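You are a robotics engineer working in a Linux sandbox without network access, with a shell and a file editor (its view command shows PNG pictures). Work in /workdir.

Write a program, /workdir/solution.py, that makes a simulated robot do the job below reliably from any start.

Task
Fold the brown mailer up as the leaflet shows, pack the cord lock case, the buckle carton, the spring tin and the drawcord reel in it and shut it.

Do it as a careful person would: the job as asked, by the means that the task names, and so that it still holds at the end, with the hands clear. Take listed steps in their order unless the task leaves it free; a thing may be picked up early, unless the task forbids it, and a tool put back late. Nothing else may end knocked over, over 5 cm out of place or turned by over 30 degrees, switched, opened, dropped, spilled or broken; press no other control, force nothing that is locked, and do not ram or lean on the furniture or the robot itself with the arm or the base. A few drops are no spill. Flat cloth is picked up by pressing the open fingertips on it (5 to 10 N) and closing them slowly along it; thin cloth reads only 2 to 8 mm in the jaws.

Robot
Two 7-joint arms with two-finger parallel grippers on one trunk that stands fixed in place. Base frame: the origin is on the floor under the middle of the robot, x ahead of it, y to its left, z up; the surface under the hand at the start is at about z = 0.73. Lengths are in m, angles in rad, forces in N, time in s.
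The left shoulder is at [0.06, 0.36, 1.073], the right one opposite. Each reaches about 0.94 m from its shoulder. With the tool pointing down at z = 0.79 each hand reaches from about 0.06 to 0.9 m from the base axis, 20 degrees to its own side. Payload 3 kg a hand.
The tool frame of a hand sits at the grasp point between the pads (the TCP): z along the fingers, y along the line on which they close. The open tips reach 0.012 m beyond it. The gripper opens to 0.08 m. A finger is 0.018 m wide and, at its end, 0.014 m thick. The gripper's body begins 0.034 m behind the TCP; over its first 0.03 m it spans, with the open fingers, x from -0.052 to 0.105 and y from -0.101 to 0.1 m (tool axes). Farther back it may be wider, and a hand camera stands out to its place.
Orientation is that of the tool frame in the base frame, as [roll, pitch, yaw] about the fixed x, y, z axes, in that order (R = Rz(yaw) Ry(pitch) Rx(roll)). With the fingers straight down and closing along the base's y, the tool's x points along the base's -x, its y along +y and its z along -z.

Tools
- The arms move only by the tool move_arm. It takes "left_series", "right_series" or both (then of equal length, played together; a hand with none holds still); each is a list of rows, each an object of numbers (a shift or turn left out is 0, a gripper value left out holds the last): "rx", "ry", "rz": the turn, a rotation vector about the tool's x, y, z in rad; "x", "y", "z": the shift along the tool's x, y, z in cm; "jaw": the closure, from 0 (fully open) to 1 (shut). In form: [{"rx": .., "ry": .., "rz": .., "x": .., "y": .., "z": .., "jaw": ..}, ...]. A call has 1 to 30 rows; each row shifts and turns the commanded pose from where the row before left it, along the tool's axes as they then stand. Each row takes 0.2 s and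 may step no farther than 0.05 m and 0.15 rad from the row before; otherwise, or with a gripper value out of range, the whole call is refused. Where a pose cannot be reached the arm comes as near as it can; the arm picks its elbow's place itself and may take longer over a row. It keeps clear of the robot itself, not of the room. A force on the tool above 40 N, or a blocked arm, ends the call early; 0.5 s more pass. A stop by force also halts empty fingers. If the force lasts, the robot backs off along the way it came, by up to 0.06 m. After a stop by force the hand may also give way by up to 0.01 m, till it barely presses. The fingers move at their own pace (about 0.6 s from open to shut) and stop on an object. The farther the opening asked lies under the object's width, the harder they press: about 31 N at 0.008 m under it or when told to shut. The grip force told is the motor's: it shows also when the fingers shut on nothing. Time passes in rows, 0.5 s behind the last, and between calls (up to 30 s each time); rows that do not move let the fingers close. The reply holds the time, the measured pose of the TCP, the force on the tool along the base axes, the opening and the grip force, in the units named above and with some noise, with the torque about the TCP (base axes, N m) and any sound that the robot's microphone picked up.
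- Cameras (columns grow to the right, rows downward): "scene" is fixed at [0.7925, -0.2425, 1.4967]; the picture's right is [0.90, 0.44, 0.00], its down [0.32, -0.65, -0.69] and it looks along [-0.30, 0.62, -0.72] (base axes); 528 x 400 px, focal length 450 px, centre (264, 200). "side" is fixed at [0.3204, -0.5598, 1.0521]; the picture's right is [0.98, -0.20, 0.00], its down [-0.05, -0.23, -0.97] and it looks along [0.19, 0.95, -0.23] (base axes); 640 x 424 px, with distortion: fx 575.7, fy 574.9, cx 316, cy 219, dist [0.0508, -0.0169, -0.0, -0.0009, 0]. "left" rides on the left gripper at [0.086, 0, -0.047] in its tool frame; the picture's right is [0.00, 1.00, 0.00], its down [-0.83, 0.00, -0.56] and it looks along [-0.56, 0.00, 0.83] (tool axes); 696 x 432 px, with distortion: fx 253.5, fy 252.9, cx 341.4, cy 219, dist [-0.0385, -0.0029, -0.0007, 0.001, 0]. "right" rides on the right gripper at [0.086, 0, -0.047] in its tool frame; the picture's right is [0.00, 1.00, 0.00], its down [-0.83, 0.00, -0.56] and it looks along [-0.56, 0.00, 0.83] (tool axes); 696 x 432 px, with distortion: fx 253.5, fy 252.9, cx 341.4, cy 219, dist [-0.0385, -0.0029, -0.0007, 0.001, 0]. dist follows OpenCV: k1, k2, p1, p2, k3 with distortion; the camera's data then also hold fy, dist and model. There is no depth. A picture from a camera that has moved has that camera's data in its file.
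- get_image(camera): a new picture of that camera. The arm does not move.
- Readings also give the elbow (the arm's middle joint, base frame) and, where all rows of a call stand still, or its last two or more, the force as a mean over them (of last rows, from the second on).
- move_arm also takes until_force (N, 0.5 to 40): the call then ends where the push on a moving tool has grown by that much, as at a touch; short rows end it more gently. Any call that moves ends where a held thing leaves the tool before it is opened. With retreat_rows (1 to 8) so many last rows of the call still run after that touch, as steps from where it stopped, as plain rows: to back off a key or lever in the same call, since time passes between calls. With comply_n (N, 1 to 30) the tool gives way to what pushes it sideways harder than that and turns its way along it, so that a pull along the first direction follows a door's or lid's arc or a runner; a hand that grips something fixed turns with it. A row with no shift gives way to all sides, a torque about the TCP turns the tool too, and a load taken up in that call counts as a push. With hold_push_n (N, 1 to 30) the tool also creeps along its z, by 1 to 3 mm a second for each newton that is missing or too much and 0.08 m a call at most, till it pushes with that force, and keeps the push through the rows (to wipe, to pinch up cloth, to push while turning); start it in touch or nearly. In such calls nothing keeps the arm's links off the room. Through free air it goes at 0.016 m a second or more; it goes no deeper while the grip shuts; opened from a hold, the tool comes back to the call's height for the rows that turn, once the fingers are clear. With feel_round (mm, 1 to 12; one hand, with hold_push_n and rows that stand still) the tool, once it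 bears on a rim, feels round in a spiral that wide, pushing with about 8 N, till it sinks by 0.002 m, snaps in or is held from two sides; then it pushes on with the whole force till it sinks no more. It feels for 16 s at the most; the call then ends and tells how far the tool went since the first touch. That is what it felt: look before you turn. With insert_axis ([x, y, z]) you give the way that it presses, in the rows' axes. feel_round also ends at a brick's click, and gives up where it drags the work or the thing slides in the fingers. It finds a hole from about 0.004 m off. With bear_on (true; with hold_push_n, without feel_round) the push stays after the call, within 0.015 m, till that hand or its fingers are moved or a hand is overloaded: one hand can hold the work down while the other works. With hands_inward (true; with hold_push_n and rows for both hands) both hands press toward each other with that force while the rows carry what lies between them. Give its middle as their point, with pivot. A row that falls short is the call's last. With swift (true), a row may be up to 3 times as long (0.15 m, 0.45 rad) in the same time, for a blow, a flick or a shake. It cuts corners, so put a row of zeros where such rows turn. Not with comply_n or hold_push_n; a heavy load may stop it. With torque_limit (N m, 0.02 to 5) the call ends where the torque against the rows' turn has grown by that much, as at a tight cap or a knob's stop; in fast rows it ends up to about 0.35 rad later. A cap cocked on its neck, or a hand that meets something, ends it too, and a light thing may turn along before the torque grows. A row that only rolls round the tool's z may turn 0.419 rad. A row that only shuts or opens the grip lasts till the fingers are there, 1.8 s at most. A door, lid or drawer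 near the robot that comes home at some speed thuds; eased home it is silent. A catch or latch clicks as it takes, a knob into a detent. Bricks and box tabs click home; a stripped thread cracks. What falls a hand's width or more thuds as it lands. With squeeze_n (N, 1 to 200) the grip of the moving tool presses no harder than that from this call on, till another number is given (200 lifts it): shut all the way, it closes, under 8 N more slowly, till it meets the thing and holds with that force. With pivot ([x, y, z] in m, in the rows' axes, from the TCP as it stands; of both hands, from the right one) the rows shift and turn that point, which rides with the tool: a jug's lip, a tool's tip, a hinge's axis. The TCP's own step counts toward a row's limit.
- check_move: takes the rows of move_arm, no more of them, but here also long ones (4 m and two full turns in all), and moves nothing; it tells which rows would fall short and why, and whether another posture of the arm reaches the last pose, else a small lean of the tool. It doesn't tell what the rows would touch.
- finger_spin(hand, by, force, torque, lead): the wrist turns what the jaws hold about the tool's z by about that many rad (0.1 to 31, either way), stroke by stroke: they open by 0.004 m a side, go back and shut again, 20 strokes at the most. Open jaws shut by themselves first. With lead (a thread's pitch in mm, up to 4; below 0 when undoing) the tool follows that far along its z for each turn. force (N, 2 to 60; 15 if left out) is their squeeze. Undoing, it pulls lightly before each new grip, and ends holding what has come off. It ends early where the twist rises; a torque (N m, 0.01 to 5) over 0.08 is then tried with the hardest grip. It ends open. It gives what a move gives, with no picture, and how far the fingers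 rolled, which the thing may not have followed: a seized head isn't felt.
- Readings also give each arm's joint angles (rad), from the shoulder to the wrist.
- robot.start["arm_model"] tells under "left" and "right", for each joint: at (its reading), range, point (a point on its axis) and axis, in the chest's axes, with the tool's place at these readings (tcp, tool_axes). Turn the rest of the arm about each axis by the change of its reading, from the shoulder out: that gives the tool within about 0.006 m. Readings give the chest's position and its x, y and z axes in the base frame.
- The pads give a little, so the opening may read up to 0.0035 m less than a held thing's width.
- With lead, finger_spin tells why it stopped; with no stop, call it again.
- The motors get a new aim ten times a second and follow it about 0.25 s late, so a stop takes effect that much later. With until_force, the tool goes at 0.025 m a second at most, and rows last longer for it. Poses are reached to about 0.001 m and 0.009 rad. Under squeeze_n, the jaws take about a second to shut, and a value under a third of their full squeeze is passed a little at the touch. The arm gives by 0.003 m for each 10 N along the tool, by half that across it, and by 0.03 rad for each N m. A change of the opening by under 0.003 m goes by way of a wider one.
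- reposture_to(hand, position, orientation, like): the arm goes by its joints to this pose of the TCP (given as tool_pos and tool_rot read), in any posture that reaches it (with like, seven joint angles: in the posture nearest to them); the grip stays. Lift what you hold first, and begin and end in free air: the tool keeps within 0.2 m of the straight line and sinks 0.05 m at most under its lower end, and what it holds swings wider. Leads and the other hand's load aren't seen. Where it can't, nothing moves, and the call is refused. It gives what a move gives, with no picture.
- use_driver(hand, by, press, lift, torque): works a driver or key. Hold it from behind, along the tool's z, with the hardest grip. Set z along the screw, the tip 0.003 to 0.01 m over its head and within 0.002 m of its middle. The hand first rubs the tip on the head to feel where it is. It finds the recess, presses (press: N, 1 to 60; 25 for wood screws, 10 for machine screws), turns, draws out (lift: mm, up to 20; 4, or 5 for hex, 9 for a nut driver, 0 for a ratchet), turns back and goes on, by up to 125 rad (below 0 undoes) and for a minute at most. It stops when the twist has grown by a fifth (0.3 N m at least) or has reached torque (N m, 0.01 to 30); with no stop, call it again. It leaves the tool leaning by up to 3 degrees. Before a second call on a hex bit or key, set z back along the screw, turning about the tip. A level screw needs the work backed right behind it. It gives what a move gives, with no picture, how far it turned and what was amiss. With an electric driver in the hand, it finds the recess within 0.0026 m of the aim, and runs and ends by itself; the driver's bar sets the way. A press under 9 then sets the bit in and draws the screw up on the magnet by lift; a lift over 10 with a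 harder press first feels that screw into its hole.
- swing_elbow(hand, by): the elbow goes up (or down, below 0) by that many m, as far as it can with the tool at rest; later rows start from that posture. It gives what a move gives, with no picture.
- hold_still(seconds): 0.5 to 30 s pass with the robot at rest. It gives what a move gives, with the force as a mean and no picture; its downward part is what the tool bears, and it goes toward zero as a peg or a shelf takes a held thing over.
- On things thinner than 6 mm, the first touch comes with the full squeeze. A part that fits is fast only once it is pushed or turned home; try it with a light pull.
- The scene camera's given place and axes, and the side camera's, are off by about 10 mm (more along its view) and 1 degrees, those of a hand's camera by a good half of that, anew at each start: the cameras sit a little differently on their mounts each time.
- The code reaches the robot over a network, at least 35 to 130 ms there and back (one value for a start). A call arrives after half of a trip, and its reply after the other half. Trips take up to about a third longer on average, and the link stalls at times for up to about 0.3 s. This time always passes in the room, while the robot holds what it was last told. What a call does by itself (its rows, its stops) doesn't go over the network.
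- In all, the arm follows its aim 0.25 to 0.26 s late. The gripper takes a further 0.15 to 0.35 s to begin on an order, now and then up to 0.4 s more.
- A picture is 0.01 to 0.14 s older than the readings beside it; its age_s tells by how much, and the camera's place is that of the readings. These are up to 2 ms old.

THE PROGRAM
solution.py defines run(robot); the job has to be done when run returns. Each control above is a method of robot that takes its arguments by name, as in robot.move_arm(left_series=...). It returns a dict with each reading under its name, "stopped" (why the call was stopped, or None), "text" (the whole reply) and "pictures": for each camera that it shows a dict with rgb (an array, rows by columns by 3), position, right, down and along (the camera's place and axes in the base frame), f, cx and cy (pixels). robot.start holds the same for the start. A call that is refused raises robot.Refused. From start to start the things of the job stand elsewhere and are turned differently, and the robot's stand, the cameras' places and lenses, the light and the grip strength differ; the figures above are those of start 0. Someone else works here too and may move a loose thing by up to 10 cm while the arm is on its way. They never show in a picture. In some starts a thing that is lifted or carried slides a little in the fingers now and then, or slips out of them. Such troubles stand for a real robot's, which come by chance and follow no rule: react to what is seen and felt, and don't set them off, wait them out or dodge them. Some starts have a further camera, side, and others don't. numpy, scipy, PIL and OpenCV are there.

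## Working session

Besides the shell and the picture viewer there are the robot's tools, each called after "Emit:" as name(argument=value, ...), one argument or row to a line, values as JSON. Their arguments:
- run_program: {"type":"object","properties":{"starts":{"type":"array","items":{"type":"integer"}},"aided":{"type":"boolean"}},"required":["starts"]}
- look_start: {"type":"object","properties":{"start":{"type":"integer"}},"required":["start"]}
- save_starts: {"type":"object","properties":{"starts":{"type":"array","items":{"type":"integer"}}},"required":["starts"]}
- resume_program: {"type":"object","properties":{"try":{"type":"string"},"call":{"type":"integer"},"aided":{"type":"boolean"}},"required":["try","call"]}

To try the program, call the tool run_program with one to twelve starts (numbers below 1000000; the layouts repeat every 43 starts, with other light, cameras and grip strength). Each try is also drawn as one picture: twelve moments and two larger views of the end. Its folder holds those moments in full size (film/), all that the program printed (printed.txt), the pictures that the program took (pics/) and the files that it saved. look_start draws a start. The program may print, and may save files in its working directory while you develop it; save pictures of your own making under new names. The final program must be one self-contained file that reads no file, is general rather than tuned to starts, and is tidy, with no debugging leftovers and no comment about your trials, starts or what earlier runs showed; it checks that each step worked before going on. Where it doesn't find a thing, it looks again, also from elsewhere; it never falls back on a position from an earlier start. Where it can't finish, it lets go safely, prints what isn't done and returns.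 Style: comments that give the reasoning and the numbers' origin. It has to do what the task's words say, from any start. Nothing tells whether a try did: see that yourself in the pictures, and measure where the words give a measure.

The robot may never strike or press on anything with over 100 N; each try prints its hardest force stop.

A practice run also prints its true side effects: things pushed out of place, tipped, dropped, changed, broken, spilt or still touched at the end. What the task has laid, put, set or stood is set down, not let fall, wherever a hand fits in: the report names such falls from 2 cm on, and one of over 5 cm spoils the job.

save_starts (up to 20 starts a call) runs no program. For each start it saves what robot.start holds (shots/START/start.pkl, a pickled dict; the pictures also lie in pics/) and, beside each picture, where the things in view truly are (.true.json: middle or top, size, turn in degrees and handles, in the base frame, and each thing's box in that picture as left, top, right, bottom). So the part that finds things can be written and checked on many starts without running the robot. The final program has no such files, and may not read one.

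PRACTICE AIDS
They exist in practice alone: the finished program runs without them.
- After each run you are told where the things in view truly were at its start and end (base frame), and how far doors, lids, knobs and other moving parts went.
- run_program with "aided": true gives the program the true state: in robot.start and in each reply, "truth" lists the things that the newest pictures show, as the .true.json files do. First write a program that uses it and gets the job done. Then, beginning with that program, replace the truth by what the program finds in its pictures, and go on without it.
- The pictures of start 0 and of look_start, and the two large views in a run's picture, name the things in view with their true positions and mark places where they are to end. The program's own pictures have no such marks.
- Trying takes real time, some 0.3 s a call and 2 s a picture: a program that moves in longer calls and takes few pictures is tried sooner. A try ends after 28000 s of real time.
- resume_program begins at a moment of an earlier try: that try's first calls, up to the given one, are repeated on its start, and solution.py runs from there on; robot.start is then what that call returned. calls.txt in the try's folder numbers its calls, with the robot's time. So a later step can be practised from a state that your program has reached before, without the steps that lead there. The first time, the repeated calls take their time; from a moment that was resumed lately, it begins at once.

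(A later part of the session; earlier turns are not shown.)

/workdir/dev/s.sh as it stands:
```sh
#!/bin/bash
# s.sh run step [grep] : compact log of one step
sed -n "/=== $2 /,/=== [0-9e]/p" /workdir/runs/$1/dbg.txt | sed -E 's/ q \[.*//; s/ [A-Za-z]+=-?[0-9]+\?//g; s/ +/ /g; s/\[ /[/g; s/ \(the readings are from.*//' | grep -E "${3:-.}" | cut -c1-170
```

```bash
cd /workdir; sed -n 305,382p src/g_fold.py; for r in 063_start6 063_start2; do echo $r; dev/s.sh $r 8 | cut -c1-200; done
```

```text
    bot.approach(hand, on_side(SIDE[hand], [w for way, _ in parts for w in way[::2]]))
    for way, step in parts:
        bot.go(hand, on_side(SIDE[hand], way), step=step)


def fold_front_ear(bot, hand):
    """Pinches the ear and turns it about its crease. A push would tip the front wall in and dig the ear into the flap."""
    def grip(angle, opening=None):
        turn = rot(X, 6) @ rot(Z, angle)  # the front wall is kept at 84 degrees, so that the ear rises as it turns
        return vec(90, -55.5, HALF_CARD) + turn @ vec(35, 0, 36), turn @ down(X), opening

    def way(turn):
        rest = bot.state.get(f'{hand} front ear', 0)
        astride = moved(grip(rest, 40), y=4 - 38 * cos(bot.state['front']))
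        return turn(on_side(SIDE[hand], [moved(astride, z=55), astride]
                            + [grip(a) for a in [*np.arange(rest, 142, 8), 142, 142, *range(134, 77, -8)]]
                            + [grip(76, 24)] * 3 + [moved(grip(76), z=55)]))

    bot.set_frame(hand, bot.state)
    turn = min((list, turned_round), key=lambda turn: bot.plan(hand, way(turn)[::3], bot.balls(OTHER[hand]))[1])
    pinch(bot, hand, way(turn), 'front ear')
    bot.go(hand, way(turn)[2:])
    del bot.holding[hand]


def fold_ears(bot, hand):
    for ear, fold in ((f'{hand} back ear', fold_back_ear), (f'{hand} front ear', fold_front_ear)):
        if ear not in bot.settled:
            fold(bot, hand)
            bot.rise(hand)
            bot.check(hand, {ear: (73, 55, 180)})
            bot.settle({ear: 73})


def flap_ramp(angle, tilt, y=-28):
    """The side of the shut fingers, 22 mm from their end, under the tip of the side flap (122 mm long)."""
    tip = vec(93.4, y, HALF_CARD) + rot(Y, -angle) @ vec(122, 0, -HALF_CARD)
    return touching(tip, lean(X, tilt) @ down(X), (-9, 0, TIP - 22), 0)


def flap_peg(x, z, tilt, turn, y):
    """The shut fingertips with their innermost corner at x and z."""
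    R = lean(X, tilt) @ down(rot(Z, -turn) @ X)
    corner = min(TIP_CORNERS @ R.T, key=lambda corner: corner[0])
    return vec(x - corner[0], y, z - corner[2]), R, 0


def raise_flap(bot, hand):
    """The other hand lifts the mailer by 85 mm; this one gets under the side flap, which rises on it as the
    mailer comes down again, and pushes it upright."""
    def holder_at(lift):
        # Aloft, the back wall is let lean back, or the base would hang down.
        return lid_grip(holder, np.interp(lift, [0, 40], [78, 70]), lift)

    holder, side = OTHER[hand], SIDE[hand]
    lifts = vec(85, 80, 73, 65, 55, 45, 35, 25, 15, 7, 0, -3.5)
    heights = np.maximum(0, 0.92 * lifts)
    ramp = [moved(flap_ramp(np.degrees(np.arcsin((heights[0] - z) / 122)), 29, -15), 3, 0, z) for z in heights]
    under = [moved(ramp[0], 28, 0, 40), moved(ramp[0], 28), ramp[0]]
    up = [flap_ramp(a, 35) for a in (44, 50, 56)] + [flap_peg(95 + 98 * cos(a), HALF_CARD + 98 * sin(a), 35, 0, -28)
                                                    for a in range(64, 95, 6)]
    bot.approach(hand, on_side(side, [moved(under[0], z=30)] + under + ramp[::3] + up[::2]))
    bot.go(holder, [holder_at(z) for z in (3, 20, 85)], step=20, turn=0.1)
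    try:
        bot.go(hand, on_side(side, under), step=18)
        bot.together({holder: [holder_at(z) for z in lifts], hand: on_side(side, ramp)}, step=12)
    except Trouble:
        # What is held aloft is set down before it is let go of.
        bot.go(holder, [holder_at(0)], step=12, again=0)
        raise
    bot.go(hand, on_side(side, up), step=12)
    bot.wait(2)
    bot.go(hand, on_side(side, up[::-2] + [moved(up[0], 30)]), step=30)
    bot.rise(hand)
    bot.check(hand, {f'{hand} outer wall': (46, 30, 70)})
    still_pinched(bot, holder)


063_start6
[233] === 8 rolling in the left wall t=487 real 950
[234] swing r cost 1.1 [1.2 0.1 -0.4 2.1 0. 1. -0.8] 
[235] LOOK r 1.00 err(-0.2,1.5) 0.3 lfe73(+5) rP88(+4) rI92(-3)
[236] approach:971 r [68 -55 101] e [-0.8 -0.7 -0.4] F [0.8 -0.5 0.4] w 49.8 | L=4 B=83 rbe=89 F=89 rO=90 rP=84 rfe=90 rI=95 M(0,-1,1) y-0 t0
[237] pinch:1402 r [68 -55 51] e [0.6 -0.3 0. ] F [-0.4 0.4 -0.2] w 49.8 | L=4 B=83 rbe=89 F=89 rO=90 rP=84 rfe=90 lfe=68 rI=95 M(0,-1,1) y-0 t0
[238] pinch:1403 r [68 -55 51] e [0.7 -0.2 0.3] F [-1. 1.7 0.8] w 2.8 | L=4 B=83 rbe=89 F=89 rO=90 rP=84 rfe=90 lfe=68 rI=95 M(-1,1,2) y-0 t0
[239] set_front:1734 r [68 -62 48] e [-0. -0.1 3.2] F [-0.7 2.6 7.1] w 2.8 | L=4 B=83 rbe=89 F=89 rO=90 rP=84 rfe=90 lfe=68 rI=95 M(-1,-0,8) y-0 t7
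[240] swing l cost 4.4 [-0.7 -0.6 0.7 2.6 0.4 1. -1.9] 
[241] LOOK l 0.95 err(11.1,3.9) 0.9 R-5(-11) L1(-3) lfe73(+4) rP88(+4) rI92(-3)
[242] approach:971 l [-241 -28 57] e [1.2 0.3 0.5] F [0.8 0.7 0. ] w 0.0 | lO=12 rbe=89 F=88 rO=90 rP=84 rfe=90 lfe=69 rI=95 M(-12,-4,7) y-1 t6
[244] fold_left_flap:1826 l [-112 -12 103] e [-0.5 -0.1 -0.6] F [-1.7 -0.6 -1. ] w 0.0 | lO=90 lP=8 lI=6 F=83 rO=90 rP=84 rfe=89 lfe=90 rI=95 M(-10,-2,3) y-1 t1
[245] set_front:1734 r [68 -55 48] e [0.7 -0.4 2.8] F [2.2 -2.1 7.9] w 2.8 | lO=90 lP=8 lI=7 F=89 rO=90 rP=84 rfe=90 lfe=90 rI=95 M(0,1,1) y-0 t0
[246] fold_left_flap:1829 l [-78 -12 75] e [0.5 -0.2 -0.3] F [-0.4 0.5 1.1] w 55.5 | lbe=90 lO=90 lP=79 lI=10 F=90 rO=90 rP=84 rfe=90 lfe=90 rI=95 M(-10,-1,2) y-1 t0
[247] STOP stopped in row 6 (left hand): the force on the tool passed its limit at 44 N
[248] after_stop:736 r [68 -55 48] e [-0.2 1. 3.2] F [3.1 0.8 5.6] w 2.8 | lbe=91 lO=90 lP=84 lI=10 F=90 rO=90 rP=84 rfe=90 lfe=90 rI=95 M(-1,2,1) y-0 t0
[249] STOP stopped in row 4 (left hand): the force on the tool passed its limit at 43 N
[250] after_stop:736 r [68 -55 48] e [0.2 1. 3.1] F [4.1 -0.4 7.3] w 2.8 | lbe=91 lO=90 lP=86 lI=9 F=90 rO=90 rP=84 rfe=90 lfe=90 rI=95 M(-1,2,2) y-0 t0
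[251] after_stop:737 l [-72 -12 47] e [-5.2 2. 2.5] F [-17.3 -0.1 14. ] w 52.4 | lbe=91 lO=90 lP=90 lI=27 F=90 rO=90 rP=84 rfe=90 lfe=90 rI=95 M(-9,0,1) y-1 t0
[251] after_stop:737 l [-72 -12 47] e [-5.2 2. 2.5] F [-17.3 -0.1 14. ] w 52.4 | lbe=91 lO=90 lP=90 lI=27 F=90 rO=90 rP=84 rfe=90 lfe=90 rI=95 M(-9,0,1) y-1 t0
[251] fold_left_flap:1830 l [-72 -12 47] e [-5.2 2. 2.5] F [-17.3 -0.1 14. ] w 52.4 | lbe=91 lO=90 lP=90 lI=27 F=90 rO=90 rP=84 rfe=90 lfe=90 rI=95 M(-9,0,1) y-1 t0
[252] STOP stopped in row 5 (left hand): the held thing left the tool; the commanded pose is now the measured one
[253] after_stop:736 r [68 -55 48] e [1.8 1.4 3. ] F [4.2 2.7 6.7] w 2.8 | lbe=90 lO=90 lP=90 lI=48 F=90 rO=90 rP=84 rfe=90 lfe=90 rI=95 M(1,2,1) y-0 t0
[254] after_stop:737 l [-87 -12 34] e [-3.6 1.8 3.9] F [-17.1 4.1 7.2] w 20.2 | lbe=90 lO=90 lP=90 lI=72 F=90 rO=90 rP=84 rfe=90 lfe=90 rI=95 M(-6,0,1) y-2 t0
[254] seat_wall:1747 l [-87 -12 34] e [-3.6 1.8 3.9] F [-17.1 4.1 7.2] w 20.2 | lbe=90 lO=90 lP=90 lI=72 F=90 rO=90 rP=84 rfe=90 lfe=90 rI=95 M(-6,0,1) y-2 t0
[255] STOP stopped in row 2 (left hand): the force on the tool passed its limit at 40 N
[256] after_stop:736 r [68 -55 48] e [3.3 1.8 2.9] F [12.6 -3.5 8.1] w 2.8 | lbe=90 lO=90 lP=78 lI=88 F=90 rO=90 rP=84 rfe=90 lfe=90 rI=95 M(3,3,1) y-0 t0
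[257] after_stop:737 l [-88 -12 32] e [-5.3 2.4 6.6] F [-21.9 1.2 19.9] w 17.2 | lbe=91 lO=90 lP=78 lI=89 F=90 rO=90 rP=84 rfe=90 lfe=90 rI=95 M(-7,1,1) y-1 t0
[257] seat_wall:1748 l [-88 -12 32] e [-5.3 2.4 6.6] F [-21.9 1.2 19.9] w 17.2 | lbe=91 lO=90 lP=78 lI=89 F=90 rO=90 rP=84 rfe=90 lfe=90 rI=95 M(-7,1,1) y-1 t0
[258] seat_wall:1751 l [-88 -12 32] e [-4.9 2.5 5.1] F [-20.3 -0.2 16.6] w 18.2 | lbe=91 lO=90 lP=78 lI=89 F=90 rO=90 rP=84 rfe=90 lfe=91 rI=95 M(-7,1,1) y-1 t0
[259] STOP stopped in row 1 (left hand): the force on the tool passed its limit at 40 N
[260] after_stop:736 r [68 -55 48] e [3.9 1.8 2.7] F [14.6 1.4 8.7] w 2.8 | lbe=90 lO=90 lP=71 lI=109 F=90 rO=90 rP=84 rfe=90 lfe=90 rI=95 M(4,3,1) y-1 t0
[261] after_stop:737 l [-88 -12 32] e [-6.4 3.1 5.1] F [-28. 6.2 12.2] w 9.9 | lbe=90 lO=90 lP=74 lI=106 F=90 rO=90 rP=84 rfe=90 lfe=90 rI=95 M(-5,0,1) y-2 t0
[261] seat_wall:1768 l [-88 -12 32] e [-6.4 3.1 5.1] F [-28. 6.2 12.2] w 9.9 | lbe=90 lO=90 lP=74 lI=106 F=90 rO=90 rP=84 rfe=90 lfe=90 rI=95 M(-5,0,1) y-2 t0
[262] NOTE ['heard: click, click']
[262] seat_wall:1769 l [-90 -12 24] e [-4.7 2.5 8. ] F [-21. 1.8 20.1] w 9.9 | lbe=90 lO=90 lP=81 lI=99 F=90 rO=90 rP=84 rfe=90 lfe=90 rI=95 M(-5,0,1) y-2 t0
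[263] seat_wall:1770 l [-90 -12 21] e [-4.7 2.4 8. ] F [-21. 2.7 20.8] w 9.8 | lbe=90 lO=90 lP=81 lI=99 F=90 rO=90 rP=84 rfe=90 lfe=90 rI=95 M(-5,0,1) y-2 t0
[264] seat_wall:1771 l [-90 -12 21] e [-3. 1.3 6.4] F [-15.4 1.4 17.4] w 16.3 | lbe=90 lO=90 lP=82 lI=97 F=90 rO=90 rP=84 rfe=90 lfe=90 rI=95 M(-6,0,1) y-2 t0
[265] seat_wall:1772 l [-85 -12 37] e [-3.1 -0.1 -3.2] F [-13.8 2.5 -7.4] w 31.7 | lbe=90 lO=90 lP=88 lI=91 F=90 rO=90 rP=84 rfe=90 lfe=90 rI=95 M(-10,-1,5) y-1 t2
[266] release:987 r [93 -56 117] e [-0. -0.7 -1.2] F [-0.4 0. -0.9] w 50.4 | lbe=89 lO=90 lP=88 lI=91 F=90 rO=90 rP=84 rfe=90 lfe=90 rI=95 M(8,3,1) y-0 t0
[267] swing:853 r [427 37 301] e [1.1 0.6 -0.4] F [-0.1 -0.5 -0.6] w 50.4 | L=4 B=84 lbe=89 lO=90 lP=88 lI=91 F=90 lfe=90 rI=95 M(484,123,1) y-89 t0
[268] swing r cost 0.2 [-0.1 -1. 0. 2.8 0. 1.4 -0.1] 
[269] release:987 l [-85 -12 112] e [1.4 -0.7 0.4] F [0.1 -0.1 -0.3] w 50.4 | L=4 B=84 lbe=89 lO=90 lP=88 lI=91 F=90 lfe=90 M(-2,1,1) y-1 t0
[270] seat_wall:1779 l [-85 -12 301] e [2.4 0.7 -1. ] F [-0.6 -0.4 -0.1] w 50.4 | L=4 lbe=89 lO=90 lP=88 lI=91 F=90 lfe=90 M(-2,1,1) y-1 t0
[271] LOOK l 0.95 err(-0.3,1.2) 0.7 F87(-3) rP88(+4) rI92(-3)
[271] === 9 packing the spring tin t=550 real 1125
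063_start2
[253] === 8 rolling in the left wall t=544 real 1078
[254] swing r cost 0.8 [0.9 -0.1 -0.1 2.3 -0. 0.9 -0.9] 
[255] LOOK r 1.00 err(-0.1,1.1) 0.1 rP88(+6) rI92(-5)
[256] approach:971 r [68 -55 101] e [0.6 -0.1 0.8] F [-0.4 0.1 0. ] w 50.8 | rO=90 rbe=89 rP=82 B=83 rfe=90 rI=97 F=89 L=4 M(0,-1,1) y-0 t0
[257] pinch:1402 r [68 -55 51] e [0.4 -0.3 0.4] F [-0. -0.3 0.5] w 50.8 | rO=90 rbe=89 rP=82 B=83 rfe=90 rI=97 F=89 L=4 lfe=71 M(0,-1,1) y-0 t0
[258] pinch:1403 r [68 -55 51] e [0.3 -0.1 0.9] F [-0. -0.5 1.4] w 3.1 | rO=90 rbe=89 rP=82 B=83 rfe=90 rI=97 F=89 L=3 lfe=71 M(0,1,2) y-0 t0
[259] set_front:1734 r [68 -62 48] e [-0. -0.4 3.5] F [1.1 0.6 8.8] w 2.8 | rO=90 rbe=89 rP=82 B=83 rfe=90 rI=97 F=88 L=3 lfe=71 M(0,-0,8) y-0 t7
[260] swing l cost 12.5 [-0.1 -0.4 0.3 2.6 0.2 1. -1.5] 
[261] LOOK l 0.97 err(10.3,2.2) 0.5 R-5(-11) B86(+3) L-0(-3) rP88(+6) rI92(-5)
[262] approach:971 l [-241 -28 57] e [-0. -0.7 0.5] F [0.1 -0.4 0.4] w 0.0 | rO=90 rbe=89 rP=82 rfe=90 rI=97 F=88 lO=16 lfe=72 M(-10,-2,8) y-0 t6
[264] fold_left_flap:1826 l [-112 -12 103] e [0.3 -0.6 -0.3] F [-2.3 -0.3 -1.5] w 0.0 | rO=90 rP=82 rfe=89 rI=97 F=83 lO=90 lfe=90 lP=8 lI=6 M(-9,-1,3) y-0 t1
[265] set_front:1734 r [68 -56 48] e [0.9 -0.1 3.8] F [2.4 -2.5 9.2] w 2.8 | rO=90 rP=82 rfe=90 rI=97 F=90 lO=90 lfe=90 lP=8 lI=7 M(1,-0,1) y-0 t0
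[266] fold_left_flap:1829 l [-78 -12 75] e [0.5 -0.4 0.2] F [-0.6 0.3 0.8] w 54.4 | rO=90 rP=82 rfe=90 rI=97 F=90 lO=90 lfe=90 lP=79 lbe=91 lI=10 M(-9,-1,1) y-0 t0
[267] fold_left_flap:1830 l [-72 -12 47] e [-4. 0.9 3.6] F [-11.8 0.4 10.4] w 52.0 | rO=90 rP=82 rfe=90 rI=97 F=90 lO=90 lfe=90 lP=89 lbe=91 lI=28 M(-7,-0,1) y-1 t0
[268] seat_wall:1747 l [-87 -12 34] e [-2.3 1.3 4. ] F [-9.2 2.9 11.2] w 20.3 | rO=90 rP=82 rfe=90 rI=97 F=90 lO=90 lfe=90 lP=89 lbe=90 lI=73 M(-4,-0,1) y-1 t0
[269] seat_wall:1748 l [-88 -12 32] e [-1.8 1.3 6. ] F [-9.9 -1.4 16.5] w 19.2 | rO=90 rP=82 rfe=90 rI=97 F=90 lO=90 lfe=90 lP=86 lbe=90 lI=77 M(-4,-0,1) y-1 t0
[270] seat_wall:1751 l [-88 -12 32] e [-1.7 1.4 6. ] F [-9.1 -0.7 16.4] w 19.5 | rO=90 rP=82 rfe=90 rI=97 F=90 lO=90 lfe=90 lP=86 lbe=90 lI=77 M(-4,-0,1) y-1 t0
[271] seat_wall:1768 l [-88 -12 32] e [-2.2 1.6 5.9] F [-10.2 -0.5 16.5] w 18.3 | rO=90 rP=82 rfe=90 rI=97 F=90 lO=90 lfe=90 lP=83 lbe=90 lI=82 M(-4,-0,1) y-1 t0
[272] seat_wall:1769 l [-90 -12 24] e [-0.2 1.6 13.8] F [-11.2 -6. 35.9] w 18.2 | rO=90 rP=82 rfe=90 rI=97 F=90 lO=90 lfe=90 lP=82 lbe=90 lI=82 M(-4,-0,1) y-1 t0
[273] STOP stopped in row 2 (left hand): the force on the tool passed its limit at 44 N
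[274] after_stop:736 r [68 -56 48] e [4.7 1.4 3.7] F [13.2 1.8 11.7] w 3.0 | rO=90 rP=82 rfe=90 rI=97 F=90 lO=90 lfe=90 lP=75 lbe=90 lI=94 M(6,3,1) y-1 t0
[275] after_stop:737 l [-90 -12 21] e [-1.1 3.2 11.6] F [-15.2 -0.6 31.7] w 16.7 | rO=90 rP=82 rfe=90 rI=97 F=90 lO=90 lfe=90 lP=75 lbe=90 lI=94 M(-5,1,1) y-1 t0
[275] seat_wall:1770 l [-90 -12 21] e [-1.1 3.2 11.6] F [-15.2 -0.6 31.7] w 16.7 | rO=90 rP=82 rfe=90 rI=97 F=90 lO=90 lfe=90 lP=75 lbe=90 lI=94 M(-5,1,1) y-1 t0
[276] seat_wall:1771 l [-90 -12 21] e [-1.1 3.2 8.4] F [-10.2 2. 22.8] w 17.3 | rO=90 rP=82 rfe=90 rI=97 F=90 lO=90 lfe=90 lP=74 lbe=90 lI=95 M(-5,1,1) y-1 t0
[277] seat_wall:1772 l [-85 -12 37] e [-2.6 -0.5 -4.9] F [-7.2 0.6 -5.1] w 30.3 | rO=90 rP=82 rfe=90 rI=97 F=90 lO=90 lfe=90 lP=80 lbe=90 lI=75 M(-8,-0,4) y-0 t1
[278] seat_wall:1775 l [-88 -12 32] e [-4.8 -0.3 -3.3] F [-14.2 2.3 0.6] w 17.7 | rO=90 rP=82 rfe=90 rI=97 F=90 lO=90 lfe=90 lP=75 lbe=90 lI=94 M(-7,-0,2) y-0 t0
[279] seat_wall:1776 l [-88 -12 32] e [-5.2 -0.3 -3.1] F [-16.2 1.4 -0.9] w 16.2 | rO=90 rP=82 rfe=90 rI=97 F=90 lO=90 lfe=90 lP=73 lbe=90 lI=98 M(-6,-0,2) y-0 t0
[280] seat_wall:1768 l [-88 -12 32] e [-5.3 -0.3 -3.2] F [-15.3 1.4 -0.1] w 15.9 | rO=90 rP=82 rfe=90 rI=97 F=90 lO=90 lfe=90 lP=72 lbe=90 lI=99 M(-6,-0,2) y-0 t0
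[281] seat_wall:1769 l [-90 -12 24] e [-3.3 0.1 4.4] F [-13.7 -2.7 17. ] w 15.6 | rO=90 rP=82 rfe=90 rI=97 F=90 lO=90 lfe=90 lP=72 lbe=90 lI=100 M(-6,-0,1) y-0 t0
[282] seat_wall:1770 l [-90 -12 21] e [-3.2 0. 7.4] F [-15.2 -6.1 27.1] w 15.5 | rO=90 rP=82 rfe=90 rI=97 F=90 lO=90 lfe=90 lP=72 lbe=90 lI=100 M(-6,-0,1) y-0 t0
[283] seat_wall:1771 l [-90 -12 21] e [-3. 0.4 7.3] F [-15. -7.5 23.2] w 15.9 | rO=90 rP=82 rfe=90 rI=97 F=90 lO=90 lfe=90 lP=72 lbe=90 lI=100 M(-6,-0,1) y-0 t0
[284] STOP stopped in row 3 (left hand): the force on the tool passed its limit at 40 N
[285] after_stop:736 r [68 -56 48] e [2.6 1.5 3. ] F [6.7 0.5 11. ] w 3.0 | rO=90 rP=82 rfe=90 rI=97 F=90 lO=90 lfe=90 lP=85 lbe=90 lI=71 M(3,2,1) y-0 t0
[286] after_stop:737 l [-85 -12 37] e [-2.6 -0.5 -3.2] F [-3.9 0.4 -3.3] w 30.7 | rO=90 rP=82 rfe=90 rI=97 F=90 lO=90 lfe=90 lP=75 lbe=90 lI=78 M(-8,-0,3) y-0 t1
[286] seat_wall:1772 l [-85 -12 37] e [-2.6 -0.5 -3.2] F [-3.9 0.4 -3.3] w 30.7 | rO=90 rP=82 rfe=90 rI=97 F=90 lO=90 lfe=90 lP=75 lbe=90 lI=78 M(-8,-0,3) y-0 t1
[287] seat_wall:1775 l [-88 -12 32] e [-5.3 0.3 -0.2] F [-13.3 0.9 2.8] w 15.7 | rO=90 rP=82 rfe=90 rI=97 F=90 lO=90 lfe=90 lP=72 lbe=90 lI=99 M(-6,-0,1) y-0 t0
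[288] seat_wall:1776 l [-88 -12 32] e [-6.8 0.9 -0.3] F [-15.7 1.7 3.7] w 9.3 | rO=90 rP=82 rfe=90 rI=97 F=90 lO=90 lfe=90 lP=70 lbe=90 lI=110 M(-4,1,1) y-1 t0
[289] seat_wall:1768 l [-88 -12 32] e [-6.8 0.9 -0.3] F [-16.6 1. 3.9] w 9.3 | rO=90 rP=82 rfe=90 rI=97 F=90 lO=90 lfe=90 lP=70 lbe=90 lI=110 M(-4,1,1) y-1 t0
[290] seat_wall:1769 l [-90 -12 24] e [-4.7 0.9 7.6] F [-15. -5.1 24.3] w 9.3 | rO=90 rP=82 rfe=90 rI=97 F=90 lO=90 lfe=90 lP=70 lbe=90 lI=110 M(-4,1,1) y-1 t0
[291] seat_wall:1770 l [-90 -12 21] e [-4.7 1. 10.2] F [-16. -7.2 30.8] w 9.4 | rO=90 rP=82 rfe=90 rI=97 F=90 lO=90 lfe=90 lP=73 lbe=90 lI=107 M(-4,1,1) y-1 t0
[292] NOTE ['heard: click, click']
[292] STOP stopped in row 1 (left hand): the force on the tool passed its limit at 40 N
[293] after_stop:736 r [68 -56 48] e [0.4 1.8 2.8] F [4.8 1.3 6.7] w 3.1 | rO=90 rP=82 rfe=90 rI=97 F=90 lO=90 lfe=90 lP=89 lbe=90 lI=90 M(1,3,1) y-0 t0
[294] after_stop:737 l [-90 -12 21] e [-3.9 1.2 5.4] F [-15.8 -1.5 17.1] w 17.1 | rO=90 rP=82 rfe=90 rI=97 F=90 lO=90 lfe=90 lP=90 lbe=91 lI=90 M(-8,1,1) y-1 t0
[294] seat_wall:1771 l [-90 -12 21] e [-3.9 1.2 5.4] F [-15.8 -1.5 17.1] w 17.1 | rO=90 rP=82 rfe=90 rI=97 F=90 lO=90 lfe=90 lP=90 lbe=91 lI=90 M(-8,1,1) y-1 t0
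[295] seat_wall:1772 l [-85 -12 37] e [-2.6 -0.3 -2.7] F [-7.8 1.6 -5.5] w 31.7 | rO=90 rP=82 rfe=90 rI=97 F=90 lO=90 lfe=90 lP=90 lbe=90 lI=90 M(-9,-0,5) y-0 t2
[296] release:987 r [93 -55 117] e [-0.2 -0.5 -0.5] F [-0.3 0.7 -0.9] w 49.4 | rO=90 rP=82 rfe=90 rI=97 F=90 lO=90 lfe=90 lP=90 lbe=89 lI=90 M(7,3,1) y-0 t0
[297] swing:853 r [428 -61 301] e [-0.6 1.1 -0.8] F [-0.2 0.7 0.6] w 49.4 | B=84 rI=97 F=90 L=3 lO=90 lfe=90 lP=90 lbe=89 lI=90 M(485,26,1) y-89 t0
[298] swing r cost 0.2 [-0.1 -1. 0. 2.8 0. 1.4 -0.1] 
[299] release:987 l [-85 -12 112] e [0.4 -0.1 0.4] F [0.2 -0.3 0.4] w 50.5 | B=84 F=90 L=3 lO=90 lfe=90 lP=90 lbe=89 lI=90 M(-3,1,1) y-0 t0
[300] seat_wall:1779 l [-85 -12 301] e [-0.2 0.9 -1.1] F [0.4 0.5 -0.3] w 50.5 | F=90 L=3 lO=90 lfe=90 lP=90 lbe=89 lI=90 M(-3,1,1) y-0 t0
[301] LOOK l 0.99 err(-0.3,1.1) -0.2 rP88(+6) rI92(-5)
[301] === 9 packing the spring tin t=622 real 1279
```

```bash
cd /workdir; dev/s.sh 063_start19 9 | cut -c1-150 | sed -E 's/\|.*M\(/M(/'; dev/s.sh 063_start21 12 | sed -E 's/\|.*M\(/M(/' | cut -c1-150; cat src/f_items.py
```

```text
[263] === 9 packing the spring tin t=532 real 1081
[264] swing l cost 3.9 [-0.2 -0.2 -0.1 2.4 -0. 0.9 1.2] 
[265] pick:1151 l [-445 20 130] e [3.5 -1.3 1.5] F [0.7 -0.3 -0.1] w 56.7 M(1,-0,1) y0 t0
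[266] SPOT spring tin (508,576) err(-0.2,1.9) 0 score 0.85
[267] pick:1164 l [-447 17 53] e [1.9 0.1 2. ] F [-0.4 -0.5 0.5] w 56.7 M(1,-0,1) y0 t0
[268] pick:1165 l [-447 17 23] e [-0.5 1.4 0.7] F [0. -0.2 -0.3] w 56.7 M(1,-0,1) y0 t0
[269] pick:1166 l [-447 17 23] e [-0.4 1.5 0.8] F [0.2 -0.8 -0.6] w 39.1 M(1,-0,1) y0 t0
[270] pick:1169 l [-393 19 57] e [-0.2 0.8 2.3] F [-0.2 -0.1 0.2] w 0.1 M(1,-0,1) y0 t0
[271] STOP stopped in row 1 (left hand): the held thing left the tool; the commanded pose is now the measured one
[271] put_in:1272 l [-392 20 60] e [0. 0. 0.] F [0.3 0.1 -0.2] w 0.1 M(1,-0,1) y0 t0
packing the spring tin: stopped in row 1 (left hand): the held thing left the tool; the commanded pose is now the measured one
[272] release:987 l [-392 20 135] e [-1.4 -0.2 -0.7] F [0.3 -1. -0.1] w 49.5 M(1,-0,1) y0 t0
[273] let_go:996 l [-392 20 300] e [-1.5 2. 0.8] F [-0.1 0.3 -0.6] w 49.5 M(1,-0,1) y0 t0
[274] swing l cost 0.7 [0.1 -0.3 -0.1 2.5 -0. 1. -1.5] 
[275] swing r cost 0.2 [0.6 -0.1 0. 2.2 0. 1. -1. ] 
[277] LOOK lr 0.97 err(-0.3,0.5) -0.3 B84(+0) L5(+0) rP88(+6) rI92(-5)
[278] swing l cost 0.4 [-0.1 -0.3 -0.1 2.5 -0. 1. -0.2] 
[279] SPOT spring tin (512,570) err(1.4,1.6) 0 score 0.83
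[280] swing r cost 0.2 [-0.1 -1. 0. 2.8 0. 1.4 -0.1] 
[281] swing l cost 3.2 [-0.2 -0.2 -0.1 2.4 -0. 0.9 1.2] 
[282] pick:1151 l [-442 22 130] e [0.1 0.1 0. ] F [-0.3 0.6 0.4] w 56.7 M(0,-0,1) y0 t0
[283] SPOT spring tin (510,570) err(-0.8,2.4) 0 score 0.84
[284] pick:1164 l [-443 20 53] e [-0.7 -1.4 1.4] F [0.2 -0.2 0.2] w 56.7 M(0,-0,1) y0 t0
[285] pick:1165 l [-443 20 23] e [1.2 -1. 0.1] F [-0.2 0.9 0.2] w 56.7 M(0,-0,1) y0 t0
[286] pick:1166 l [-443 20 23] e [1.3 -0.9 0.4] F [-0.3 -0.5 -0.1] w 39.6 M(0,-0,1) y0 t0
[287] pick:1169 l [-394 21 57] e [2.5 1. 0.3] F [-0.1 0.1 -0.6] w 39.6 M(0,-0,1) y0 t0
[288] put_in:1272 l [33 -4 78] e [-0.1 0.6 1.7] F [0.2 0.3 -0.5] w 39.6 M(0,-0,1) y0 t0
[289] put_in:1274 l [33 -4 30] e [0.5 1.3 0.2] F [0.6 0.6 -0.5] w 39.6 M(0,-0,1) y0 t0
[290] put_in:1276 l [33 -4 30] e [0.4 1.2 0.2] F [-0.2 0.6 0.5] w 47.3 M(0,-0,1) y0 t0
[291] pack:1290 l [47 -3 30] e [0.2 1.8 0.1] F [-0.8 0.2 -0.4] w 14.2 M(0,-0,1) y0 t0
[292] pack:1292 l [47 -30 300] e [-2.8 -3.1 0.6] F [0.2 0.5 0.2] w 14.2 M(0,-0,1) y0 t0
[293] LOOK l 1.00 err(-0.5,1.1) -0.3 rP88(+6) rI92(-5)
[293] === 10 packing the cord lock case t=592 real 1157
[276] === 12 packing the drawcord reel t=588 real 1136
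[277] swing l cost 9.3 [-0.3 -0.6 0. 2.8 0. 1. -0.8] 
[278] pick:1151 l [-395 -98 130] e [0. 0.2 0.5] F [0.3 0.5 -0.6] w 58.5 M(1,-0,1) y0 t0
[279] SPOT drawcord reel (386,466) err(2.3,-1.3) 0 score 0.87
[280] pick:1164 l [-394 -96 53] e [-0.3 0.2 1.1] F [0.4 0.3 0.7] w 58.5 M(1,-0,1) y0 t0
[281] pick:1165 l [-394 -96 23] e [-0.6 -0. -0.1] F [0. 0.7 -0.6] w 58.5 M(1,-0,1) y0 t0
[282] pick:1166 l [-394 -96 23] e [-0.6 -0. -0. ] F [0.1 0.4 0.8] w 40.5 M(1,-0,1) y0 t0
[283] pick:1169 l [-394 -96 57] e [-0.7 0.2 0.2] F [-0.2 -1.3 -0.2] w 40.5 M(1,-0,1) y0 t0
[284] STOP stopped in row 9 (left hand): the held thing left the tool; the commanded pose is now the measured one
[284] put_in:1272 l [-270 -28 57] e [0. 0. 0.] F [1. -0.2 -1. ] w 0.1 M(1,-0,1) y0 t0
packing the drawcord reel: stopped in row 9 (left hand): the held thing left the tool; the commanded pose is now the measured one
[285] release:987 l [-270 -28 132] e [-0.3 -0.4 -0.7] F [-0.1 0.4 -0.2] w 50.1 M(1,-0,1) y0 t0
[286] let_go:996 l [-270 -28 300] e [0.2 0.5 -0.4] F [0.4 0.2 -0.4] w 50.1 M(1,-0,1) y0 t0
[287] swing l cost 0.4 [0.3 -0.3 -0.1 2.5 -0. 1. -1.4] 
[288] swing r cost 0.4 [0.6 -0.2 -0.1 2.3 -0. 1. -1. ] 
[290] LOOK lr 0.97 err(0.4,0.8) 0.1 B84(+0) L1(-0) rP88(+5) rI92(-4)
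[291] swing l cost 0.3 [-0.1 -0.5 0. 2.6 0. 1. -0.1] 
[292] SPOT drawcord reel (413,380) err(1.0,-0.3) 0 score 0.82
[293] swing l cost 7.4 [0.3 -0.6 -0.4 2.7 -0.2 1. 1.2] 
[294] pick:1151 l [-309 -70 130] e [-0.2 0.5 0.3] F [-0.3 0.2 -0.2] w 58.2 M(-0,-1,1) y-0 t0
[295] SPOT drawcord reel (412,383) err(0.1,3.2) 0 score 0.87
[296] pick:1164 l [-312 -71 53] e [-0.2 -1.3 -0.8] F [-0.4 0.1 -0.6] w 58.2 M(-0,-1,1) y-0 t0
[297] pick:1165 l [-312 -71 23] e [0.1 -0.8 0.4] F [-0.1 -0.9 0.8] w 58.2 M(-0,-1,1) y-0 t0
[298] pick:1166 l [-312 -71 23] e [-0. -0.9 0.5] F [0.8 0.3 0.2] w 40.5 M(-0,-1,1) y-0 t0
[299] pick:1169 l [-312 -71 57] e [0.5 0.1 0.2] F [-0.8 0.2 -0.9] w 40.5 M(-0,-1,1) y-0 t0
[300] put_in:1272 l [-33 -23 78] e [-0.4 0.5 0. ] F [-0.8 -0.3 0.1] w 40.5 M(-0,-1,1) y-0 t0
[301] put_in:1274 l [-33 -23 30] e [-1.1 0.1 0.4] F [-0.2 0.2 0.3] w 40.5 M(-0,-1,1) y-0 t0
[302] put_in:1276 l [-33 -23 30] e [-1.1 -0. 0.5] F [0.3 -0.3 0.2] w 47.6 M(-1,-1,1) y-0 t0
[303] pack:1290 l [-33 -23 44] e [-0. -0. 0.1] F [0.3 -1. -0.7] w 47.6 M(-1,-1,1) y-0 t0
[304] pack:1292 l [-33 -30 300] e [0. -0.6 1.2] F [-0. -0.1 1.2] w 47.6 M(-1,-1,1) y-0 t0
[305] LOOK l 0.97 err(0.0,0.6) -0.1 rP88(+5) rI92(-4)
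[305] === 13 bending the tuck t=645 real 1204


# ---------------------------------------------------------------- handling the items
# The left hand does this, since the items lie on its side. A grasp is given in the item's
# frame (x along its length) as the tool's axes and the width that the jaws will read.

GRASP_HEIGHT = 11 + TIP  # the fingertips reach halfway down an item
CARRY_HEIGHT = 45 + TIP  # it is carried 12 mm above the others, so that it has not far to fall


def grasp_pose(item, grasp, height):
    """A leaning hand aims its fingertips at the item, not its TCP."""
    R = rot(Z, item['yaw']) @ grasp[0]
    return vec(item['x'] - 18 * R[0, 2], item['y'] - 18 * R[1, 2], TABLE + height), R


def at_item(bot, item, grasp, height):
    """The waypoint, in the left hand's frame of work, that has this grasp over the item."""
    return bot.to_frame('left', grasp_pose(item, grasp, height))


def reach_of(name):
    length, width, _ = ITEMS[name]
    return length / 2 if is_round(name) else np.hypot(length, width) / 2


def outline_of(name, item):
    length, width, _ = ITEMS[name]
    angles = np.arange(0, 360, 15)
    ring = np.column_stack([cos(angles), sin(angles), 0 * angles])
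    ring = ring if is_round(name) else ring / np.abs(ring).max(1, keepdims=True)
    return (ring * vec(length, width, 0) / 2) @ rot(Z, item['yaw']).T + vec(item['x'], item['y'], TABLE + 20)


def grasp_margin(bot, name, grasp):
    """How much room the hand has at this grasp: from the wall, the leaflet, the mailer, the other items
    and the end of its reach (the wrist, 215 mm behind the TCP, gets 790 mm from the shoulder)."""
    p, R = grasp_pose(bot.items[name], grasp, GRASP_HEIGHT)
    body = some(hand_balls(p[None], R[None]), 0, FINGERS)
    around = np.vstack([outline_of(other, place) for other, place in bot.items.items() if other != name]
                       + [in_room(EDGE_POINTS, bot.state)])
    margin = min(bot.room.clearance(body)[0], gap(body, (around, vec(0)))[0],
                 765 - np.hypot(*(p - 215 * R[:, 2] - bot.arm['left'].points[0])[:2]))
    x, y, _ = np.abs((around - p) @ upright(R)).T
    # The fingers stand 8 mm off the item and are 13.5 mm thick; 5 mm from them is as good as 10 from a wall.
    return min(margin, 5 + np.maximum(x - 9, y - grasp[1] / 2 - 21.5).min())


def plain_grasps(name):
    """Upright, across the length: the way the item goes into the mailer."""
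    return [(down(rot(Z, turn) @ Y), ITEMS[name][0]) for turn in range(0, 360, 30 if is_round(name) else 180)]


def awkward_grasps(name):
    """Also across the width, askew (the jaws turn the item straight) and leaning."""
    length, width, _ = ITEMS[name]
    turns = range(0, 360, 15) if is_round(name) else [t + d for t in range(0, 360, 90) for d in (0, -15, 15)]
    return [(rot(Z, turn) @ lean(Y, tilt) @ down(Y), length if abs(cos(turn)) > 0.7 else width)
            for turn in turns for tilt in (0, -15, 15, -30, 28)]


def pick(bot, name, grasps, onward):
    """Takes the item with the grasp that suits both it and the way onward(grasp); returns that grasp."""
    def way(grasp):
        item = bot.items[name]
        clear = {**item, 'x': min(item['x'], 740), 'y': min(item['y'], bot.room.wall - 130)}  # where the hand can turn
        return [at_item(bot, place, grasp, z) for place, z in
                ((clear, 150), (item, 130), (item, GRASP_HEIGHT), (item, CARRY_HEIGHT), (clear, CARRY_HEIGHT))] + onward(grasp)

    def effort(grasp):
        return max(0, 15 - grasp_margin(bot, name, grasp)) + 4 * np.linalg.norm(grasp[0][:2, 2])

    bot.release('left')
    for _ in range(3):
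        grasp = min(sorted(grasps, key=effort)[:6], key=lambda grasp: effort(grasp) + bot.plan('left', way(grasp))[1])
        bot.clear_for('left', way(grasp))
        bot.swing('left', way(grasp))
        bot.go('left', [(*w, min(80, grasp[1] + 16)) for w in way(grasp)[:2]])
        # A last look from close by, since someone may have moved it.
        was = bot.items[name]
        if not bot.spot(name, [bot.shot('left')], (was['x'] - 110, was['x'] + 110, was['y'] - 110, was['y'] + 110)):
            del bot.items[name]
            raise Trouble(f'the {name} is no longer there')
        item = bot.items[name]
        item['yaw'] = was['yaw'] + wrap(2 * (item['yaw'] - was['yaw'])) / 2
        if near(was, item, 15, 15):
            break
    else:
        raise Trouble(f'the {name} does not stay put')
    above, low, *lifted = way(grasp)[1:5]
    bot.go('left', [above, moved(low, z=30)])
    bot.go('left', [low], step=8, again=0)
    bot.grip('left', 0)
    if abs(bot.width('left') - grasp[1]) > 6:
        raise Trouble(f'the {name} is not in the jaws')
    bot.go('left', lifted, step=18)
    return grasp


def still_held(bot, name, grasp):
    if abs(bot.width('left') - grasp[1]) > 6:
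        raise Trouble(f'the {name} has slipped out')


def swept_by_blank(bot):
    """Level points that the blank passes over on its way to the place of work."""
    if bot.state.get('back', 0) > 40:
        return in_room(EDGE_POINTS, bot.state)[:, :2]
    places = carry_places(bot.state, bot.first_place) + carry_places(bot.first_place, bot.place)
    points = [in_room(EDGE_POINTS, place)[::6, :2] for place in places]
    # The camera of the hand that holds the lid down comes low beside it.
    return np.vstack(points + [vec(bot.first_place['x'] + 165, bot.first_place['y'] + 190)])


def badly_placed(bot, name, swept):
    item = bot.items[name]
    return (np.hypot(*(swept - (item['x'], item['y'])).T).min() < reach_of(name) + 8
            or max(grasp_margin(bot, name, grasp) for grasp in plain_grasps(name)) < 8)


def free_spot(bot, name, swept):
    """A place with room all round, where the item can lie with its length ahead."""
    def worth(spot):
        others = [distance(spot, item) for other, item in bot.items.items() if other != name]
        clear = np.hypot(*(swept - (spot['x'], spot['y'])).T).min()
        return min(others + [115, 2 * clear]) - 0.03 * distance(spot, bot.items[name])

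    room = bot.room
    return max(({'x': x, 'y': y, 'yaw': 0} for x in np.arange(max(room.edge + 50, 380), 760, 15)
                for y in np.arange(bot.place['y'] + 200, room.wall - 124, 15)
                if x < room.foot(y + vec(-50, 0, 50)).min() - 100), key=worth)


def shift_item(bot, name, swept):
    """Sets the item down in a free place."""
    spot = free_spot(bot, name, swept)

    def onward(grasp):
        item = bot.items[name]
        ahead = np.degrees(np.arctan2(grasp[0][1, 1], grasp[0][0, 1]))
        askew = wrap(4 * ahead) / 4
        yaw = item['yaw'] + wrap(2 * (-(ahead if is_round(name) else askew) - item['yaw'])) / 2
        return [at_item(bot, {**spot, 'yaw': yaw}, grasp, z) for z in (CARRY_HEIGHT, GRASP_HEIGHT + 1)]

    bot.set_frame('left', ROOM)
    grasp = pick(bot, name, awkward_grasps(name), onward)
    way = onward(grasp)
    bot.go('left', way[:-1], step=35)
    bot.go('left', way[-1:], step=9, again=0)
    still_held(bot, name, grasp)
    bot.grip('left', min(80, grasp[1] + 14))
    bot.rise('left')
    bot.items[name] = spot


def find_missing(bot, names):
    for name in names:
        if name not in bot.items:
            bot.search(name)


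def make_room(bot):
    """Moves the items that lie where the blank is to go, or where they are hard to grasp."""
    find_missing(bot, ITEMS)
    swept = swept_by_blank(bot)
    for name in ITEMS:
        if badly_placed(bot, name, swept):
            shift_item(bot, name, swept)


# Two rows, seen from the front wall. The upright lid keeps the hand from the back row, so an item for it is set
# down in the middle and pushed. name: where it is set down, and the fingers' x, y and opening as they push it.
PACKING = {'spring tin': ((33, -4), [(33, -38, 14), (33, -32, 14), (47, -3, 14)]),
           'cord lock case': ((-22, -6), [(-22, -41, 20), (-22, -3, 20)]),
           'buckle carton': ((23, -23), [(-26, -23, 0), (-5, -23, 0)]),
           'drawcord reel': ((-33, -23), [])}


def fingers(x, y, z, opening=None):
    """Upright in the mailer, closing along its length; z is the fingertips' height."""
    return vec(x, y, z + TIP), down(-Y), opening


def put_in(bot, name, x, y):
    def onward(grasp):
        # Round the lid's left wing, then over the wall (61 mm) in front of the lid.
        p, R = at_item(bot, bot.items[name], grasp, CARRY_HEIGHT)
        return [(vec(-270, np.clip(p[1], -60, 120), p[2]), R), fingers(-270, -22, 45), fingers(-160, -22, 45),
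                fingers(-160, -22, 85), fingers(x, -22, 85), fingers(x, y, 66), fingers(x, y, 30), fingers(x, y, 18)]

    bring(bot, bot.place)
    find_missing(bot, [name])
    if max(grasp_margin(bot, name, grasp) for grasp in plain_grasps(name)) < 3:
        shift_item(bot, name, swept_by_blank(bot))
    bot.set_frame('left', bot.state)
    grasp = pick(bot, name, plain_grasps(name), onward)
    way = onward(grasp)
    del bot.items[name]
    bot.go('left', way[:-2], step=35)
    # The hand's body clears the walls by 3 mm with the fingertips at 18; the item is then 4 mm above the base.
    bot.go('left', way[-2:], step=9, again=0)
    still_held(bot, name, grasp)
    bot.grip('left', grasp[1] + 6)
    bot.packed.append(name)


def pack(bot, name):
    (x, y), pushes = PACKING[name]
    if name in bot.packed:
        bot.approach('left', [fingers(x, -22, 90)])
    else:
        put_in(bot, name, x, y)
    # The fingertips pass over the item at 32 and push it at 18.
    way = [fingers(x, y, 32)]
    if pushes:
        way += [fingers(*pushes[0][:2], 32, pushes[0][2])] * 3 + [fingers(*p[:2], 18, p[2]) for p in pushes]
    bot.go('left', way, step=12)
    p, R = bot.pose('left')
    bot.go('left', [(p + vec(0, -3, 15), R), (vec(p[0], -22, 90), R), (vec(p[0], -30, bot.high), R)])
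    bot.look(['left'])
```

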